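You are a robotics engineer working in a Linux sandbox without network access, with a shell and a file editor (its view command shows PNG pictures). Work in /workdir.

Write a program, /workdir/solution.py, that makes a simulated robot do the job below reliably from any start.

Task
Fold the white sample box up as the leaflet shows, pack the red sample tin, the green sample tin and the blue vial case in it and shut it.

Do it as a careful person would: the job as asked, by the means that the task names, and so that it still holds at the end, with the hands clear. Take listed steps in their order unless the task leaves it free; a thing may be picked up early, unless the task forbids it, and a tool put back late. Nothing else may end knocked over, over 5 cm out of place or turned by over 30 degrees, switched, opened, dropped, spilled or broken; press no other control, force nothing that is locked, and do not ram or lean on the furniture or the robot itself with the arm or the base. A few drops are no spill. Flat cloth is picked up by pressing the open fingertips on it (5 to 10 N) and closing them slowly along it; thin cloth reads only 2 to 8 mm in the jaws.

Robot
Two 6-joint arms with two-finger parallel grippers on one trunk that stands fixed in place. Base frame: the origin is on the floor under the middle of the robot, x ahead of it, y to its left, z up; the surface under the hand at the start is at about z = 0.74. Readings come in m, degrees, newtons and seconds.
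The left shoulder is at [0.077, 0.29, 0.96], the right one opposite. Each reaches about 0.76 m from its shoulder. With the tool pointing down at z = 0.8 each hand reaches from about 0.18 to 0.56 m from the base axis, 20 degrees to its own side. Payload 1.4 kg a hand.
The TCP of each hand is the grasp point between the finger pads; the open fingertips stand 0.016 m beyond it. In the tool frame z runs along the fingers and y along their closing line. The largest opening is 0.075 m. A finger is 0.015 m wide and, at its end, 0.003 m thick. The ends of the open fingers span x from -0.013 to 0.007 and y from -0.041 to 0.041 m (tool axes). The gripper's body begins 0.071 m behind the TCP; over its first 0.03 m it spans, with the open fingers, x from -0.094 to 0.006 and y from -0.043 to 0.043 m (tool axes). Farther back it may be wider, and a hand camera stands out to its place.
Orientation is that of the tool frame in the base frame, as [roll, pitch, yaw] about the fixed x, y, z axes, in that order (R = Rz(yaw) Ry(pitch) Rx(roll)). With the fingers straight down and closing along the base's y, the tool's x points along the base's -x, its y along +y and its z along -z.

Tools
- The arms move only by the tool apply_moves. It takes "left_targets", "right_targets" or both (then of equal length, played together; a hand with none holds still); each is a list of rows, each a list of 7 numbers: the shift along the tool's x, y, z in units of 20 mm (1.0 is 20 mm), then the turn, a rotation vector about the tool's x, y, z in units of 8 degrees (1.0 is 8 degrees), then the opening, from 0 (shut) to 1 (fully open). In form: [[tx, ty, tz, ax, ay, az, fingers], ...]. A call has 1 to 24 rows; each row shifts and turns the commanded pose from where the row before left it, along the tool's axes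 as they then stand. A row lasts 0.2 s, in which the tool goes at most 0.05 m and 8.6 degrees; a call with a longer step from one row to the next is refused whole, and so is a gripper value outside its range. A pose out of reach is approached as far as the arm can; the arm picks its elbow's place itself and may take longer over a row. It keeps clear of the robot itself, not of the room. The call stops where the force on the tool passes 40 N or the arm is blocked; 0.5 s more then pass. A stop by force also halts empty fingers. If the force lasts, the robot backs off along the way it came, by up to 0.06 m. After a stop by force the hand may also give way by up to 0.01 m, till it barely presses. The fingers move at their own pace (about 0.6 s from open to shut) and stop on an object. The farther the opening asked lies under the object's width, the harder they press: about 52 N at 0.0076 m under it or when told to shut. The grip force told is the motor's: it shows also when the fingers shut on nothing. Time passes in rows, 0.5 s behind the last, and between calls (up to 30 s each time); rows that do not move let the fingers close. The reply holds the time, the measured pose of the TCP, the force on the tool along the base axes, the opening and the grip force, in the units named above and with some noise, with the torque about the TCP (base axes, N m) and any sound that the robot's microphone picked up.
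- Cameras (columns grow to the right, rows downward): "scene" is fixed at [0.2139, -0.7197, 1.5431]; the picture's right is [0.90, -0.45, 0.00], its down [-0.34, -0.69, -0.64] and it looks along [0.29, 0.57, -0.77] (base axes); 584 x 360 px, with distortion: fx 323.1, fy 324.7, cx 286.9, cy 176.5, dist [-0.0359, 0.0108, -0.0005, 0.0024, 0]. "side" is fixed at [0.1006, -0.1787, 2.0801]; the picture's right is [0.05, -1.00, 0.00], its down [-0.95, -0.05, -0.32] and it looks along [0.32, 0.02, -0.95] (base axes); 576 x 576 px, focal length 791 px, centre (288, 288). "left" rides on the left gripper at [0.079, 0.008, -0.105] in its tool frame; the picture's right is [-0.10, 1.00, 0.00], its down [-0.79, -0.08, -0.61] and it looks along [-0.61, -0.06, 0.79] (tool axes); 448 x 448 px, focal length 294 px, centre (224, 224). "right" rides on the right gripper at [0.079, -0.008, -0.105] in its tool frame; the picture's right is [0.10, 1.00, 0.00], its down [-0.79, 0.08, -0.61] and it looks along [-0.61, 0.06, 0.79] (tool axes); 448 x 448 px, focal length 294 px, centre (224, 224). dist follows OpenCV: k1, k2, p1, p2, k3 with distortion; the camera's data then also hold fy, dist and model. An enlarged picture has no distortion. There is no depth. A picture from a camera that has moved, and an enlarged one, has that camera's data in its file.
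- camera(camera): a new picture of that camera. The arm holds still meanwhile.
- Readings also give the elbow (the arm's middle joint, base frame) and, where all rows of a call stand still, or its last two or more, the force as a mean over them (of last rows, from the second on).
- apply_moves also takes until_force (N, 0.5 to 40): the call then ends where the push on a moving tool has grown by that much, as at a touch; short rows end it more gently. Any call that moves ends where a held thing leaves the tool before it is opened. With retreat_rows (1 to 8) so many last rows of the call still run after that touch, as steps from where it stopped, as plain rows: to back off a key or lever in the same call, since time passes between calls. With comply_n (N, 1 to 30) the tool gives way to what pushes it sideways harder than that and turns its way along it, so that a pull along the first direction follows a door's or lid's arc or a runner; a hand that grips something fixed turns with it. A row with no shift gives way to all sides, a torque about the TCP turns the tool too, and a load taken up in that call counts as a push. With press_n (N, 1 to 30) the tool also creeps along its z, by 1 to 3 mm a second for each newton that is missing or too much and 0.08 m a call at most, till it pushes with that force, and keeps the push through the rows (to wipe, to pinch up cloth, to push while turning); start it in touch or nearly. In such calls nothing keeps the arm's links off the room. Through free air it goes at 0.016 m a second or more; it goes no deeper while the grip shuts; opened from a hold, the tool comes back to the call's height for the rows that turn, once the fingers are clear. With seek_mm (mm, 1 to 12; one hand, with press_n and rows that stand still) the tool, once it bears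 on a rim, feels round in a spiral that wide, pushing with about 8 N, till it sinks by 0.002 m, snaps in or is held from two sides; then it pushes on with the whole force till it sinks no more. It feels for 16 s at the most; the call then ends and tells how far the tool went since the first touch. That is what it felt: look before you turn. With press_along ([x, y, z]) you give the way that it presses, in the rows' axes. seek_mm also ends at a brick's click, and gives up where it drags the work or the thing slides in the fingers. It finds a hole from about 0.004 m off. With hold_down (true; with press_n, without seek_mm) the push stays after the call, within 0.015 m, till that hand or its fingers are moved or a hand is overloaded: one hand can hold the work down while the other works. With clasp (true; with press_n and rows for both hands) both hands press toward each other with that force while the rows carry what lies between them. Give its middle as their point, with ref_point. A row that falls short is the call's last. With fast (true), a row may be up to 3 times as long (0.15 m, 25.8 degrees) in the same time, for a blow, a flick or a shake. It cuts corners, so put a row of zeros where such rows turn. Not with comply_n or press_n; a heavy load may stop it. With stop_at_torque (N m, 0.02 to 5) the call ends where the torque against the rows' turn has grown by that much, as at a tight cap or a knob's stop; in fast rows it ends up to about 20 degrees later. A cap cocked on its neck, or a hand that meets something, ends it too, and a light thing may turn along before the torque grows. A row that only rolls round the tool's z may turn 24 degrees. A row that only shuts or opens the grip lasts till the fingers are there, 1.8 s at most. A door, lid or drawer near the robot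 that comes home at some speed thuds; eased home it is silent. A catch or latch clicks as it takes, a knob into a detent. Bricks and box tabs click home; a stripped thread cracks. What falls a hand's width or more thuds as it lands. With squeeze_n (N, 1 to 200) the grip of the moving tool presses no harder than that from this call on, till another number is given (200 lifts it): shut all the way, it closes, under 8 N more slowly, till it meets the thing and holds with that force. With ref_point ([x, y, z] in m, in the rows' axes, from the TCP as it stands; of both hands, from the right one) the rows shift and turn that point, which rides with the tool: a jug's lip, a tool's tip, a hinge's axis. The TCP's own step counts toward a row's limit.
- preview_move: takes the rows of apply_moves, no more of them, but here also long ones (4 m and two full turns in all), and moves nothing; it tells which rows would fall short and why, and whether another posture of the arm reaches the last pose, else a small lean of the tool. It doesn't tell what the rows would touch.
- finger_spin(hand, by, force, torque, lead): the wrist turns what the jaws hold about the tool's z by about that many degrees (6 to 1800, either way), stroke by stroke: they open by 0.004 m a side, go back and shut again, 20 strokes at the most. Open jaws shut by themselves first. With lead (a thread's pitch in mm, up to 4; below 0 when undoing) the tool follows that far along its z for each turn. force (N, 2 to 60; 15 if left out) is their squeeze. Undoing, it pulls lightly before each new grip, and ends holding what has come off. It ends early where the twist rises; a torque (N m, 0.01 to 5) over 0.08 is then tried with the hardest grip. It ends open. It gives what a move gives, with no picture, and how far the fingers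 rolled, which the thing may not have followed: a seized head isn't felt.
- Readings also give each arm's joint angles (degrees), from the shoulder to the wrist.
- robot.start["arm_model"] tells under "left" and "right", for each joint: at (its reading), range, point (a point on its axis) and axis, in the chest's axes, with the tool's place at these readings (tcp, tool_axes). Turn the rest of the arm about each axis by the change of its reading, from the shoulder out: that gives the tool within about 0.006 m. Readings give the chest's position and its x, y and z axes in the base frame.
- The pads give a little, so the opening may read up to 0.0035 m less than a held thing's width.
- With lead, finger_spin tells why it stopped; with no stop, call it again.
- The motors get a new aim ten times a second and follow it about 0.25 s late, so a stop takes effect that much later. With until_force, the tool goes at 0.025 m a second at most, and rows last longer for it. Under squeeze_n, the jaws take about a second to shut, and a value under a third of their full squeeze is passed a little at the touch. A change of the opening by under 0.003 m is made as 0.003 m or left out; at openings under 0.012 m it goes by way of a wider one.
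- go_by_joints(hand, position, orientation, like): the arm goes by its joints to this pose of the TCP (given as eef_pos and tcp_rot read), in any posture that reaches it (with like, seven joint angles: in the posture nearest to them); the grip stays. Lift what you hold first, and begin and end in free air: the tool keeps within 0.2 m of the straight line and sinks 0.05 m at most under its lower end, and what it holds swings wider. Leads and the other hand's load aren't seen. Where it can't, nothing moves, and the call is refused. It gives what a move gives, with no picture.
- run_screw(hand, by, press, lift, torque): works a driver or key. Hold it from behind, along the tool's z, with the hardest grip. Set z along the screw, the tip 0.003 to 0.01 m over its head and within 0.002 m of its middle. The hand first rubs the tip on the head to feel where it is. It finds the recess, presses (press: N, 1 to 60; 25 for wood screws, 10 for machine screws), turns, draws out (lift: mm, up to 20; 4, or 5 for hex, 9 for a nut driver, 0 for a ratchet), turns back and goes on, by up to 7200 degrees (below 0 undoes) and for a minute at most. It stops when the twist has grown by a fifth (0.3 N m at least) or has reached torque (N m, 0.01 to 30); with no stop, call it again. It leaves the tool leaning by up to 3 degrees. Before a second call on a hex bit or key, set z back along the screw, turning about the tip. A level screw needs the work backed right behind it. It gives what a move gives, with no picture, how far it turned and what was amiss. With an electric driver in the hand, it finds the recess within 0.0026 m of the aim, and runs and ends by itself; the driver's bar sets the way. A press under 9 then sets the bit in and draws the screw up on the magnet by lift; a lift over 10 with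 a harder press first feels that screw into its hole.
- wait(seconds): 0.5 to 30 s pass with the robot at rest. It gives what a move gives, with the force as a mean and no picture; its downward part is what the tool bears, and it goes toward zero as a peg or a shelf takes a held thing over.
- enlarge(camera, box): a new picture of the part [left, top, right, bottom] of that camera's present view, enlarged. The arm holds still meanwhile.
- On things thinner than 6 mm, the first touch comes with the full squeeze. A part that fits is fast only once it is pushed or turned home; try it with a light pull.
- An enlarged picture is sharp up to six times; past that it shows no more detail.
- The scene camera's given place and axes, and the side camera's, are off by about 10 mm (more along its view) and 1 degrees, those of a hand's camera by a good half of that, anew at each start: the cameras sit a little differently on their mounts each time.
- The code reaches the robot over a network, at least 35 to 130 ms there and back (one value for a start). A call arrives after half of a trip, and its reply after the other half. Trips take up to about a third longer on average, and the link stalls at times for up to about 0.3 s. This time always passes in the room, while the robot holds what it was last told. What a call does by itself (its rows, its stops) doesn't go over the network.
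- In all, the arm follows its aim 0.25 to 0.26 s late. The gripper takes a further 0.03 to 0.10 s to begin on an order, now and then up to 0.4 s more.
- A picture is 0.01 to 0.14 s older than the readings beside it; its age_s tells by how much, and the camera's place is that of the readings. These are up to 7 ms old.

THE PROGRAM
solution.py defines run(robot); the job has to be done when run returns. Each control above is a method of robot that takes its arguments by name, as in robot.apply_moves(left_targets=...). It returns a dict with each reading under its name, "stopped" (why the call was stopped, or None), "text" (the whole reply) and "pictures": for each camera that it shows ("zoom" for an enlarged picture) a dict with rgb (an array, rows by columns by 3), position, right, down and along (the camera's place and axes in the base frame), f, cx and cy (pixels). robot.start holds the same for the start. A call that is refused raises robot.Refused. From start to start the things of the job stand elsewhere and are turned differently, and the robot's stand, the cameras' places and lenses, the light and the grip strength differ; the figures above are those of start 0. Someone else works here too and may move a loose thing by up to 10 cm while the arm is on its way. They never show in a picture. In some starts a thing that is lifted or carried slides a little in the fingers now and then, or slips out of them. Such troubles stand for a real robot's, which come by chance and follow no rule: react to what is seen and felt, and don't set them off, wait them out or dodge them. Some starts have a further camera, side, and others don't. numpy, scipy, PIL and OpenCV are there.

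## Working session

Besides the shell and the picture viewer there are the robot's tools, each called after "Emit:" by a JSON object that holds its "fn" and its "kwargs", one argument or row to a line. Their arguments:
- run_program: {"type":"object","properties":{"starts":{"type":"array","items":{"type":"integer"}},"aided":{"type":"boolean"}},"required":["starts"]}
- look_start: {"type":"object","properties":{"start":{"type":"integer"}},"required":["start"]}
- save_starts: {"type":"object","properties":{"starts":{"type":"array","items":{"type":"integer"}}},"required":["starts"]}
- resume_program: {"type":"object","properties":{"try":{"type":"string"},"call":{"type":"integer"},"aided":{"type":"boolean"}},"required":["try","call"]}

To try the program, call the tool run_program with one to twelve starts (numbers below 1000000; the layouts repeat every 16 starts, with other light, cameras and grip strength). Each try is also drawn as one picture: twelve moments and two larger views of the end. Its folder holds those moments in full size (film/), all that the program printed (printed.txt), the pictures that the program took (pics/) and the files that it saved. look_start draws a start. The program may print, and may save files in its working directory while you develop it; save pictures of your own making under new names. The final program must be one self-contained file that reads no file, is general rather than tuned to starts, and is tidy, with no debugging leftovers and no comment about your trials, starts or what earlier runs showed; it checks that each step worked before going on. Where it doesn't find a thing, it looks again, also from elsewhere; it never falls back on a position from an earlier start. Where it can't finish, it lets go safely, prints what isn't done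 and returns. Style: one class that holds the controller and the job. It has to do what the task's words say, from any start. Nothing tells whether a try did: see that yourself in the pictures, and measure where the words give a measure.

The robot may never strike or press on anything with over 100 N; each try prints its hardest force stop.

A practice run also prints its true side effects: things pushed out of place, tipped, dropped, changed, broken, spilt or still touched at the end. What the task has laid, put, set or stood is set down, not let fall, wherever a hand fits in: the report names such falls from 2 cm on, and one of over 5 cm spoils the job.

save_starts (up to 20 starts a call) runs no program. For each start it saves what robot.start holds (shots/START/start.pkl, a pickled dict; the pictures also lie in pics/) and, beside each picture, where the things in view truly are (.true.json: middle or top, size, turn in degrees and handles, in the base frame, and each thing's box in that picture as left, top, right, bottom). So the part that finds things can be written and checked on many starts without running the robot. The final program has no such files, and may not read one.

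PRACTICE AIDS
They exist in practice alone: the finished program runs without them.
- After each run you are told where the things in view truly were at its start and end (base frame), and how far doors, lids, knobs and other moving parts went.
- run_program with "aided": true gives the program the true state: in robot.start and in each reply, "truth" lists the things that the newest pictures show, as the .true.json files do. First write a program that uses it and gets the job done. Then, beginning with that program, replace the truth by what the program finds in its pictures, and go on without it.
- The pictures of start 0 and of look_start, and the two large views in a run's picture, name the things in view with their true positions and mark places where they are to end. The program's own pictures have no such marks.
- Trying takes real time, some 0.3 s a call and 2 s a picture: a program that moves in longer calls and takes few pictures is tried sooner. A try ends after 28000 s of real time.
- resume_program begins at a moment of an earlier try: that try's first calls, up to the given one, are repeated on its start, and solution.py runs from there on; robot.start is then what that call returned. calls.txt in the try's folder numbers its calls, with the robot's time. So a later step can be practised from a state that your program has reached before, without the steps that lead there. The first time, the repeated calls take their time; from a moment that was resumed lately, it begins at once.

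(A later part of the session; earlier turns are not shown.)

Emit:
{"fn": "run_program", "kwargs": {
  "starts": [213,116,150,127],
  "aided": true
}}

```text
start 213: the program ran to its end; ended at 960 s after 538 calls; force stops 6, the hardest at 40 N; side effects: none; picture: runs/096_start213/film.png
truly, at the start (base frame, m): white sample box middle [0.492, -0.259, 0.741], turned -179.0 degrees; red sample tin middle [0.477, -0.009, 0.75], turned 140.0 degrees; white sample box inside top [0.493, -0.261, 0.743], turned -179.0 degrees; green sample tin middle [0.501, 0.12, 0.75], turned 150.0 degrees; blue vial case middle [0.597, 0.014, 0.75], turned -170.0 degrees; white sample box right front ear middle [0.38, -0.153, 0.741], turned to -0.0 degrees (shut 90.0, open 0.0); white sample box right side middle [0.381, -0.261, 0.741], turned to 0.0 degrees (shut 90.0, open 0.0); white sample box inner wall middle [0.491, -0.098, 0.741], turned to 0.0 degrees (shut 90.0, open 0.0); white sample box front wall middle [0.491, -0.153, 0.741], turned to -0.0 degrees (shut 90.0, open 0.0); white sample box right back ear middle [0.383, -0.366, 0.741], turned to 0.0 degrees (shut 90.0, open 0.0); white sample box wall top middle [0.491, -0.125, 0.741], turned to -0.0 degrees (shut 90.0, open 0.0); white sample box back wall middle [0.494, -0.366, 0.741], turned to -0.0 degrees (shut 90.0, open 0.0); white sample box right lid wing middle [0.394, -0.471, 0.741], turned to 0.0 degrees (shut 90.0, open 0.0); white sample box left front ear middle [0.602, -0.151, 0.741], turned to -0.0 degrees (shut 90.0, open 0.0); white sample box left side middle [0.604, -0.258, 0.741], turned to 0.0 degrees (shut 90.0, open 0.0); white sample box lid middle [0.495, -0.467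, 0.741], turned to 0.0 degrees (shut 90.0, open 0.0)
truly, at the end (base frame, m): white sample box middle [0.412, -0.087, 0.742], turned -174.0 degrees; red sample tin middle [0.378, 0.248, 0.75], turned 80.0 degrees; white sample box inside top [0.412, -0.088, 0.743], turned -174.0 degrees; green sample tin middle [0.303, 0.249, 0.75], turned 135.0 degrees; blue vial case middle [0.475, 0.248, 0.75], turned -170.0 degrees; white sample box right lid wing middle [0.334, -0.307, 0.742], turned to 0.1 degrees (shut 90.0, open 0.0); white sample box lid middle [0.434, -0.293, 0.741], turned to 0.0 degrees (shut 90.0, open 0.0); white sample box right back ear middle [0.315, -0.204, 0.751], turned to 0.1 degrees (shut 90.0, open 0.0); white sample box lid flap middle [0.445, -0.389, 0.742], turned to 0.6 degrees (shut 90.0, open 0.0); white sample box back wall middle [0.423, -0.192, 0.742], turned to -0.0 degrees (shut 90.0, open 0.0); white sample box left lid wing middle [0.535, -0.285, 0.742], turned to 0.4 degrees (shut 90.0, open 0.0); white sample box right side middle [0.303, -0.099, 0.751], turned to 22.9 degrees (shut 90.0, open 0.0); white sample box left back ear middle [0.526, -0.174, 0.766], turned to -39.6 degrees (shut 90.0, open 0.0); white sample box left side middle [0.498, -0.077, 0.766], turned to 88.9 degrees (shut 90.0, open 0.0); white sample box inner wall middle [0.394, 0.074, 0.742], turned to -0.0 degrees (shut 90.0, open 0.0); white sample box right front ear middle [0.292, 0.008, 0.751], turned to 0.5 degrees (shut 90.0, open 0.0)
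truly, parts that move: white sample box right front ear turns from 90 (shut) to 0 (open) degrees: -0 at the start, -0 to 1 on the way, 0.5 at the end; white sample box right side turns from 90 (shut) to 0 (open) degrees: 0 at the start, 0 to 49.1 on the way, 22.9 at the end; white sample box inner wall turns from 90 (shut) to 0 (open) degrees: 0 at the start, -0.1 to 0 on the way, -0 at the end; white sample box front wall turns from 90 (shut) to 0 (open) degrees: -0 at the start, -0 to 0.8 on the way, 0.7 at the end; white sample box right back ear turns from 90 (shut) to 0 (open) degrees: 0 at the start, 0 to 0.3 on the way, 0.1 at the end; white sample box wall top turns from 90 (shut) to 0 (open) degrees: -0 at the start, -0 to 0.1 on the way, 0 at the end; white sample box back wall turns from 90 (shut) to 0 (open) degrees: -0 at the start, -0.2 to 0.2 on the way, -0 at the end; white sample box right lid wing turns from 90 (shut) to 0 (open) degrees: 0 at the start, 0 to 2.3 on the way, 0.1 at the end
  119 break the crease of the near side MISHAP a move was cut short (stopped in row 4 (right hand): the force on the tool passed its limit at 40 N (the readings are from after the stop); the
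  125 again: break the crease of the near side
DONE t=278 fbe=-41 nfe=1 ns=23 | d [-0.7 1.7 -0.6 0.6] t0
A 37 39 38 39 CLOSE BITE BITE 38 39 39 40 39 BITE 38 38 38
B 37 38 38 37 39 37 38 38 38 39 38 37 39 38 BITE 39
C 36 38 38 37 38 37 37 38 38 37 38 37 38 37 37 36

start 116: the program ran to its end; ended at 942 s after 512 calls; force stops 2, the hardest at 40 N; side effects: none; picture: runs/096_start116/film.png
truly, at the start (base frame, m): white sample box middle [0.446, -0.243, 0.741], turned -157.0 degrees; red sample tin middle [0.398, 0.11, 0.75], turned -48.0 degrees; white sample box inside top [0.446, -0.244, 0.743], turned -157.0 degrees; green sample tin middle [0.448, 0.02, 0.75], turned 75.0 degrees; blue vial case middle [0.649, 0.095, 0.75], turned 64.0 degrees; white sample box right side middle [0.343, -0.286, 0.741], turned to 0.0 degrees (shut 90.0, open 0.0); white sample box right front ear middle [0.301, -0.187, 0.741], turned to -0.0 degrees (shut 90.0, open 0.0); white sample box front wall middle [0.404, -0.145, 0.741], turned to -0.0 degrees (shut 90.0, open 0.0); white sample box right back ear middle [0.385, -0.383, 0.741], turned to 0.0 degrees (shut 90.0, open 0.0); white sample box wall top middle [0.393, -0.119, 0.741], turned to -0.0 degrees (shut 90.0, open 0.0); white sample box inner wall middle [0.382, -0.094, 0.741], turned to 0.0 degrees (shut 90.0, open 0.0); white sample box back wall middle [0.487, -0.34, 0.741], turned to -0.0 degrees (shut 90.0, open 0.0); white sample box left side middle [0.548, -0.199, 0.741], turned to 0.0 degrees (shut 90.0, open 0.0); white sample box left front ear middle [0.506, -0.1, 0.741], turned to -0.0 degrees (shut 90.0, open 0.0); white sample box right lid wing middle [0.435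, -0.476, 0.741], turned to 0.0 degrees (shut 90.0, open 0.0); white sample box left back ear middle [0.589, -0.296, 0.741], turned to 0.0 degrees (shut 90.0, open 0.0)
truly, at the end (base frame, m): white sample box middle [0.41, -0.11, 0.742], turned -177.0 degrees; red sample tin middle [0.318, 0.249, 0.75], turned -43.0 degrees; white sample box inside top [0.41, -0.112, 0.743], turned -177.0 degrees; green sample tin middle [0.392, 0.25, 0.75], turned 79.0 degrees; blue vial case middle [0.649, 0.095, 0.75], turned 64.0 degrees; white sample box right lid wing middle [0.322, -0.326, 0.742], turned to 1.4 degrees (shut 90.0, open 0.0); white sample box lid middle [0.422, -0.317, 0.741], turned to 0.0 degrees (shut 90.0, open 0.0); white sample box right back ear middle [0.312, -0.216, 0.766], turned to -37.6 degrees (shut 90.0, open 0.0); white sample box lid flap middle [0.428, -0.413, 0.742], turned to 0.7 degrees (shut 90.0, open 0.0); white sample box back wall middle [0.416, -0.216, 0.742], turned to -0.1 degrees (shut 90.0, open 0.0); white sample box left lid wing middle [0.523, -0.314, 0.742], turned to 0.3 degrees (shut 90.0, open 0.0); white sample box right side middle [0.323, -0.115, 0.766], turned to 88.4 degrees (shut 90.0, open 0.0); white sample box left back ear middle [0.527, -0.209, 0.742], turned to 0.2 degrees (shut 90.0, open 0.0); white sample box left side middle [0.521, -0.103, 0.742], turned to 0.2 degrees (shut 90.0, open 0.0); white sample box inner wall middle [0.401, 0.051, 0.742], turned to -0.0 degrees (shut 90.0, open 0.0); white sample box right front ear middle [0.299, -0.015, 0.766], turned to -38.0 degrees (shut 90.0, open 0.0)
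truly, parts that move: white sample box right side turns from 90 (shut) to 0 (open) degrees: 0 at the start, 0 to 159.4 on the way, 88.4 at the end; white sample box right front ear turns from 90 (shut) to 0 (open) degrees: -0 at the start, -73.3 to -0 on the way, -38 at the end; white sample box front wall turns from 90 (shut) to 0 (open) degrees: -0 at the start, -0 to 0.5 on the way, 0.2 at the end; white sample box right back ear turns from 90 (shut) to 0 (open) degrees: 0 at the start, -73.3 to 0.3 on the way, -37.6 at the end; white sample box wall top turns from 90 (shut) to 0 (open) degrees: -0 at the start, -0 to -0 on the way, -0 at the end; white sample box inner wall turns from 90 (shut) to 0 (open) degrees: 0 at the start, 0 to 0 on the way, -0 at the end; white sample box back wall turns from 90 (shut) to 0 (open) degrees: -0 at the start, -0.2 to 0.2 on the way, -0.1 at the end; white sample box left side turns from 90 (shut) to 0 (open) degrees: 0 at the start, 0 to 0.3 on the way, 0.2 at the end
  57 raise the near side MISHAP a move was cut short (right hand out of reach, approached as far as the arm can: row 16 (row 16: the arm would meet the robot's body; short by 
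  63 again: raise the near side
DONE t=228 nbe=-38 nfe=-38 | d [-0.6 -8.9 -1.1 -0.2] t0
A 36 38 37 38 36 39 37 37 39 37 38 BITE 37 38 40 40
B 37 37 38 39 38 37 37 38 37 BITE 38 38 37 38 37 39
C 36 38 37 36 37 37 37 36 37 37 37 37 37 37 38 39

start 150: the program ran to its end; ended at 910 s after 493 calls; force stops 5, the hardest at 40 N; side effects: none; picture: runs/096_start150/film.png
truly, at the start (base frame, m): white sample box middle [0.353, -0.139, 0.741], turned -156.0 degrees; red sample tin middle [0.654, 0.135, 0.75], turned -54.0 degrees; white sample box inside top [0.354, -0.141, 0.743], turned -156.0 degrees; green sample tin middle [0.516, 0.075, 0.75], turned -105.0 degrees; blue vial case middle [0.432, 0.291, 0.75], turned -61.0 degrees; white sample box left front ear middle [0.411, 0.004, 0.741], turned to -0.0 degrees (shut 90.0, open 0.0); white sample box inner wall middle [0.288, 0.009, 0.741], turned to 0.0 degrees (shut 90.0, open 0.0); white sample box right front ear middle [0.208, -0.086, 0.741], turned to -0.0 degrees (shut 90.0, open 0.0); white sample box wall top middle [0.299, -0.016, 0.741], turned to -0.0 degrees (shut 90.0, open 0.0); white sample box right side middle [0.251, -0.184, 0.741], turned to 0.0 degrees (shut 90.0, open 0.0); white sample box front wall middle [0.31, -0.042, 0.741], turned to -0.0 degrees (shut 90.0, open 0.0); white sample box right back ear middle [0.294, -0.281, 0.741], turned to 0.0 degrees (shut 90.0, open 0.0); white sample box back wall middle [0.396, -0.237, 0.741], turned to -0.0 degrees (shut 90.0, open 0.0); white sample box left side middle [0.455, -0.095, 0.741], turned to 0.0 degrees (shut 90.0, open 0.0); white sample box left back ear middle [0.497, -0.191, 0.741], turned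 to 0.0 degrees (shut 90.0, open 0.0); white sample box right lid wing middle [0.345, -0.373, 0.741], turned to 0.0 degrees (shut 90.0, open 0.0)
truly, at the end (base frame, m): white sample box middle [0.421, -0.088, 0.742], turned -177.0 degrees; red sample tin middle [0.654, 0.135, 0.75], turned -54.0 degrees; white sample box inside top [0.421, -0.09, 0.743], turned -177.0 degrees; green sample tin middle [0.286, 0.249, 0.75], turned -158.0 degrees; blue vial case middle [0.432, 0.291, 0.75], turned -61.0 degrees; white sample box right lid wing middle [0.331, -0.304, 0.742], turned to 0.1 degrees (shut 90.0, open 0.0); white sample box lid middle [0.432, -0.295, 0.741], turned to 0.0 degrees (shut 90.0, open 0.0); white sample box right back ear middle [0.318, -0.2, 0.751], turned to 0.1 degrees (shut 90.0, open 0.0); white sample box lid flap middle [0.437, -0.392, 0.742], turned to 0.5 degrees (shut 90.0, open 0.0); white sample box back wall middle [0.427, -0.194, 0.742], turned to -0.0 degrees (shut 90.0, open 0.0); white sample box left lid wing middle [0.533, -0.293, 0.742], turned to 0.3 degrees (shut 90.0, open 0.0); white sample box right side middle [0.312, -0.094, 0.751], turned to 22.8 degrees (shut 90.0, open 0.0); white sample box left back ear middle [0.531, -0.183, 0.765], turned to -38.6 degrees (shut 90.0, open 0.0); white sample box left side middle [0.509, -0.084, 0.766], turned to 88.2 degrees (shut 90.0, open 0.0); white sample box inner wall middle [0.413, 0.073, 0.742], turned to 0.0 degrees (shut 90.0, open 0.0); white sample box right front ear middle [0.307, 0.013, 0.751], turned to 0.2 degrees (shut 90.0, open 0.0)
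truly, parts that move: white sample box left front ear turns from 90 (shut) to 0 (open) degrees: -0 at the start, -75.1 to 0.1 on the way, -39.7 at the end; white sample box inner wall turns from 90 (shut) to 0 (open) degrees: 0 at the start, 0 to 0.1 on the way, 0 at the end; white sample box right front ear turns from 90 (shut) to 0 (open) degrees: -0 at the start, -0 to 0.3 on the way, 0.2 at the end; white sample box wall top turns from 90 (shut) to 0 (open) degrees: -0 at the start, -0 to 0.1 on the way, 0 at the end; white sample box right side turns from 90 (shut) to 0 (open) degrees: 0 at the start, 0 to 48.7 on the way, 22.8 at the end; white sample box front wall turns from 90 (shut) to 0 (open) degrees: -0 at the start, -0 to 0.5 on the way, 0.4 at the end; white sample box right back ear turns from 90 (shut) to 0 (open) degrees: 0 at the start, 0 to 0.3 on the way, 0.1 at the end; white sample box back wall turns from 90 (shut) to 0 (open) degrees: -0 at the start, -0.3 to 0.2 on the way, -0 at the end
  40 raise the far side MISHAP a move was cut short (left hand out of reach, approached as far as the arm can: row 16 (row 16: the arm would meet the robot's body; short by 0
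  46 again: raise the far side
DONE t=191 fbe=-40 ns=23 | d [10.3 3.4 -0.  0.7] t0
A 37 38 38 38 CLOSE 38 37 37 38 38 38 37 36 37 37 36
B BITE 36 CLOSE 38 37 38 BITE BITE 38 38 38 38 38 38 38 35
C 38 38 38 37 38 38 38 38 36 36 35 35 34 35 36 35

start 127: the program ran to its end; ended at 825 s after 469 calls; force stops 3, the hardest at 40 N; side effects: none; picture: runs/096_start127/film.png
truly, at the start (base frame, m): white sample box middle [0.353, -0.045, 0.741], turned -172.0 degrees; red sample tin middle [0.588, 0.24, 0.75], turned 145.0 degrees; white sample box inside top [0.353, -0.047, 0.743], turned -172.0 degrees; green sample tin middle [0.267, 0.242, 0.75], turned -108.0 degrees; blue vial case middle [0.358, 0.295, 0.75], turned -3.0 degrees; white sample box right side middle [0.243, -0.061, 0.741], turned to 0.0 degrees (shut 90.0, open 0.0); white sample box right front ear middle [0.228, 0.045, 0.741], turned to -0.0 degrees (shut 90.0, open 0.0); white sample box front wall middle [0.338, 0.06, 0.741], turned to -0.0 degrees (shut 90.0, open 0.0); white sample box right back ear middle [0.258, -0.166, 0.741], turned to 0.0 degrees (shut 90.0, open 0.0); white sample box wall top middle [0.334, 0.088, 0.741], turned to -0.0 degrees (shut 90.0, open 0.0); white sample box back wall middle [0.368, -0.15, 0.741], turned to -0.0 degrees (shut 90.0, open 0.0); white sample box inner wall middle [0.33, 0.115, 0.741], turned to 0.0 degrees (shut 90.0, open 0.0); white sample box left side middle [0.463, -0.029, 0.741], turned to 0.0 degrees (shut 90.0, open 0.0); white sample box left front ear middle [0.447, 0.077, 0.741], turned to -0.0 degrees (shut 90.0, open 0.0); white sample box left back ear middle [0.478, -0.134, 0.741], turned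 to 0.0 degrees (shut 90.0, open 0.0); white sample box right lid wing middle [0.283, -0.268, 0.741], turned to 0.0 degrees (shut 90.0, open 0.0)
truly, at the end (base frame, m): white sample box middle [0.426, -0.092, 0.742], turned -176.0 degrees; red sample tin middle [0.588, 0.24, 0.75], turned 145.0 degrees; white sample box inside top [0.426, -0.094, 0.743], turned -176.0 degrees; green sample tin middle [0.267, 0.242, 0.75], turned -108.0 degrees; blue vial case middle [0.358, 0.295, 0.75], turned -3.0 degrees; white sample box right lid wing middle [0.341, -0.31, 0.742], turned to 0.2 degrees (shut 90.0, open 0.0); white sample box lid middle [0.442, -0.299, 0.741], turned to 0.0 degrees (shut 90.0, open 0.0); white sample box right back ear middle [0.325, -0.206, 0.751], turned to 0.2 degrees (shut 90.0, open 0.0); white sample box lid flap middle [0.449, -0.395, 0.742], turned to 0.7 degrees (shut 90.0, open 0.0); white sample box back wall middle [0.434, -0.198, 0.742], turned to -0.0 degrees (shut 90.0, open 0.0); white sample box left lid wing middle [0.542, -0.294, 0.742], turned to 0.2 degrees (shut 90.0, open 0.0); white sample box right side middle [0.317, -0.101, 0.751], turned to 22.6 degrees (shut 90.0, open 0.0); white sample box left back ear middle [0.538, -0.183, 0.766], turned to -39.9 degrees (shut 90.0, open 0.0); white sample box left side middle [0.512, -0.086, 0.766], turned to 88.8 degrees (shut 90.0, open 0.0); white sample box inner wall middle [0.413, 0.069, 0.742], turned to -0.0 degrees (shut 90.0, open 0.0); white sample box right front ear middle [0.309, 0.006, 0.751], turned to 0.1 degrees (shut 90.0, open 0.0)
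truly, parts that move: white sample box right side turns from 90 (shut) to 0 (open) degrees: 0 at the start, 0 to 48.4 on the way, 22.6 at the end; white sample box right front ear turns from 90 (shut) to 0 (open) degrees: -0 at the start, -0 to 0.2 on the way, 0.1 at the end; white sample box front wall turns from 90 (shut) to 0 (open) degrees: -0 at the start, -0 to 0.5 on the way, 0.2 at the end; white sample box right back ear turns from 90 (shut) to 0 (open) degrees: 0 at the start, 0 to 0.7 on the way, 0.2 at the end; white sample box wall top turns from 90 (shut) to 0 (open) degrees: -0 at the start, -0 to -0 on the way, -0 at the end; white sample box back wall turns from 90 (shut) to 0 (open) degrees: -0 at the start, -0.2 to 0.3 on the way, -0 at the end; white sample box inner wall turns from 90 (shut) to 0 (open) degrees: 0 at the start, 0 to 0 on the way, -0 at the end; white sample box left side turns from 90 (shut) to 0 (open) degrees: 0 at the start, 0 to 160.4 on the way, 88.8 at the end
DONE t=128 fbe=-41 ns=23 | d [ 7.8 7.3 -1.  1.7] t0
A 37 37 38 CLOSE 37 37 37 37 38 36 37 35 37 36 36 37
B 37 39 37 37 35 38 38 38 38 BITE 37 36 39 BITE 38 38
C 37 37 38 38 37 34 35 36 36 35 35 36 35 37 36 38
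```

```bash
cd /workdir && ls && cat final.sh mk.sh && grep -n "def pinch" -A60 src/d_fold.py
```

```text
bites.py
cal.pkl
chk_scene.py
d0.txt
d1.txt
dev.py
dry.py
dry2.py
ed.py
exp
final.sh
fix1.py
fix2.py
fix3.py
fix4.py
gerr.py
jumps.py
kin.py
last.sh
layouts.npy
lg.sh
lib0.py
lib1.py
mk.sh
mont.py
off.py
old
pics
plan16.png
plan16.py
pst.py
reg.py
regc.py
rl.py
runs
shots
solution.py
src
start0
stops.py
sw.sh
t1.py
t2.py
t3.py
v
vis.py
wrap.py
#!/bin/bash
# final.sh : the library without its trace lines, plus run() -> solution.py
cd /workdir; cat src/[a-h]_*.py | grep -v '^ *self\.trace(' > solution.py
printf '\n\ndef run(robot):\n    BoxJob(robot).work()\n' >> solution.py
python3 -c "import ast;ast.parse(open('/workdir/solution.py').read())"; grep -c trace solution.py; wc -l solution.py
#!/bin/bash
# mk.sh exp.py [mark.pkl] : library + debug layer + experiment (+ saved state for resume_program) -> solution.py
cd /workdir; cat src/[a-h]_*.py src/x_dbg.py $1 > solution.py
[ -n "$2" ] && python3 -c "
import base64,zlib,pickle;b=open('$2','rb').read();print('SAVED=%r'%base64.b64encode(zlib.compress(b)));import sys;print('resume at call',pickle.loads(b)['n'],file=sys.stderr)" >> solution.py
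python3 -c "import ast;ast.parse(open('/workdir/solution.py').read())"
92:    def pinch(self, name):
93-        """Lifts a flat panel's edge well off the table with one hand.
94-
95-        One pad is closed against the panel's edge while the other fingertip, pressed on the card, slides
96-        just over the crease. The hand then rolls about the crease and takes the panel along.
97-        """
98-        if self.folds[name] > 13:
99-            return True
100-        hand = LEFT if name == 'inner' else RIGHT
101-        spot, outward, length, slant = CREASES[name]
102-        out, hinge = rz(outward)[:, 0], vec(*spot, CARD)
103-        tug = 4 * (outward != 0)    # at the far panels the arm has no force to spare for a tug
104-
105-        def station(inset, lean, width, opening=None, force=21, share=1., inward=0):
106-            along = out * cos(lean) + UP * sin(lean)
107-            return (hinge - inset * out + along * width / 2, tool((outward + 90) % 180, lean, outward) @ ry(-skew),
108-                    opening or width, push(*(-force * UP - inward * along), at=-along * width / 2 * share))
109-
110-        if outward == 0 and self.posture(hand, hinge + 22 * out, tool(90))[0][2] < STRETCHED:
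111-            self.slide(self.mean[:2] + (-10, -25))
112-        # A lean along the crease can spare the wrist, but it weakens the bite.
113-        lesser = sorted(product(range(34, 48, 2), (0, 8, 16, 24)), key=lambda way: way[1] - 1.1 * way[0])
114-        for roll, skew in [(54, 0), (50, 0), *lesser]:
115-            if self.leeway(hand, station(10, -3, length + 15), station(-3, roll, length - 5)) > 2.5:
116-                break
117-        for (tilt, inset), height in zip(np.roll(BITES, -(self.round // 2), 0) + (slant, 0), (85, 55, 55)):
118-            span = length - 2 + inset
119-            self.moor(self.berth)
120-            self.park(OTHER[hand])
121-            down = station(10, tilt, length + 15, force=15, share=.2)
122-            self.approach(hand, down[0] + 55 * UP, down[1], FULL_OPENING, {name: 3},
123-                          self.guesses(name, (20, 40) if self.round else ()), height)
124-            if self.folds[name] > 18:
125-                return True
126-            self.move({hand: [(down[0] + 25 * UP, *down[1:3]), *landing(down[0], down[3])]}, step=15)
127-            self.move({hand: [station(min(10, width - length + 2), tilt, width, force=15, share=.2)
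128-                              for width in np.linspace(length + 15, span, 6)[1:]]}, rest=1)
129-            self.move({hand: [station(inset, tilt, span, span + 4, share=.7)]}, rest=1)
130-            self.move({hand: [station(inset, tilt, span, span - 8, share=.7, inward=tug)]}, rest=4, squeeze_n=12)
131-            self.trace(hand, f'bite {name} {roll} {skew} {tilt}')
132-            lean = 0
133-            if self.width(hand) > length - 7.5 and self.grip(hand) > 4:
134-                lean = roll
135-                self.move({hand: [station(inset, part, span, span - 8, inward=tug)
136-                                  for part in np.linspace(tilt, roll, 25)[1:]]})
137-                self.call('wait', seconds=1.5)
138-                self.trace(hand, 'roll')
139-            held = lean and self.grip(hand) > 3.5
140-            # The load comes off first, or the opening jaws would drive the inner fingertip into the card.
141-            self.move({hand: [station(inset, lean, span, span - 8, 12), (),
142-                              station(inset, lean, span + 3, span + 4, 10),
143-                              station(inset, lean, span + 6, span + 11, 10)]}, rest=1)
144-            free = station(inset, lean, span + 6, span + 11, 0)
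145-            self.move({hand: [free, free[0] + 16 * UP, (down[0] + 60 * UP, down[1], FULL_OPENING)]},
146-                      step=30, swing=8, rest=1, squeeze_n=200)
147-            self.loosen_box(4, 1)
148-            self.folds[name] = set_angle(roll) - 2 if held else min(lean, 10)
149-            if self.gauge(hand, name, (0, 20, 40)) > (13 if held else 18):
150-                return True
151-        return False
152-
```

```bash
cd /workdir; wc -l src/*
```

```text
   228 src/a_geom.py
   261 src/b_vision.py
   402 src/c_ctl.py
   344 src/d_fold.py
   149 src/e_lid.py
   236 src/f_items.py
   179 src/g_job.py
   100 src/x_dbg.py
  1899 total
```

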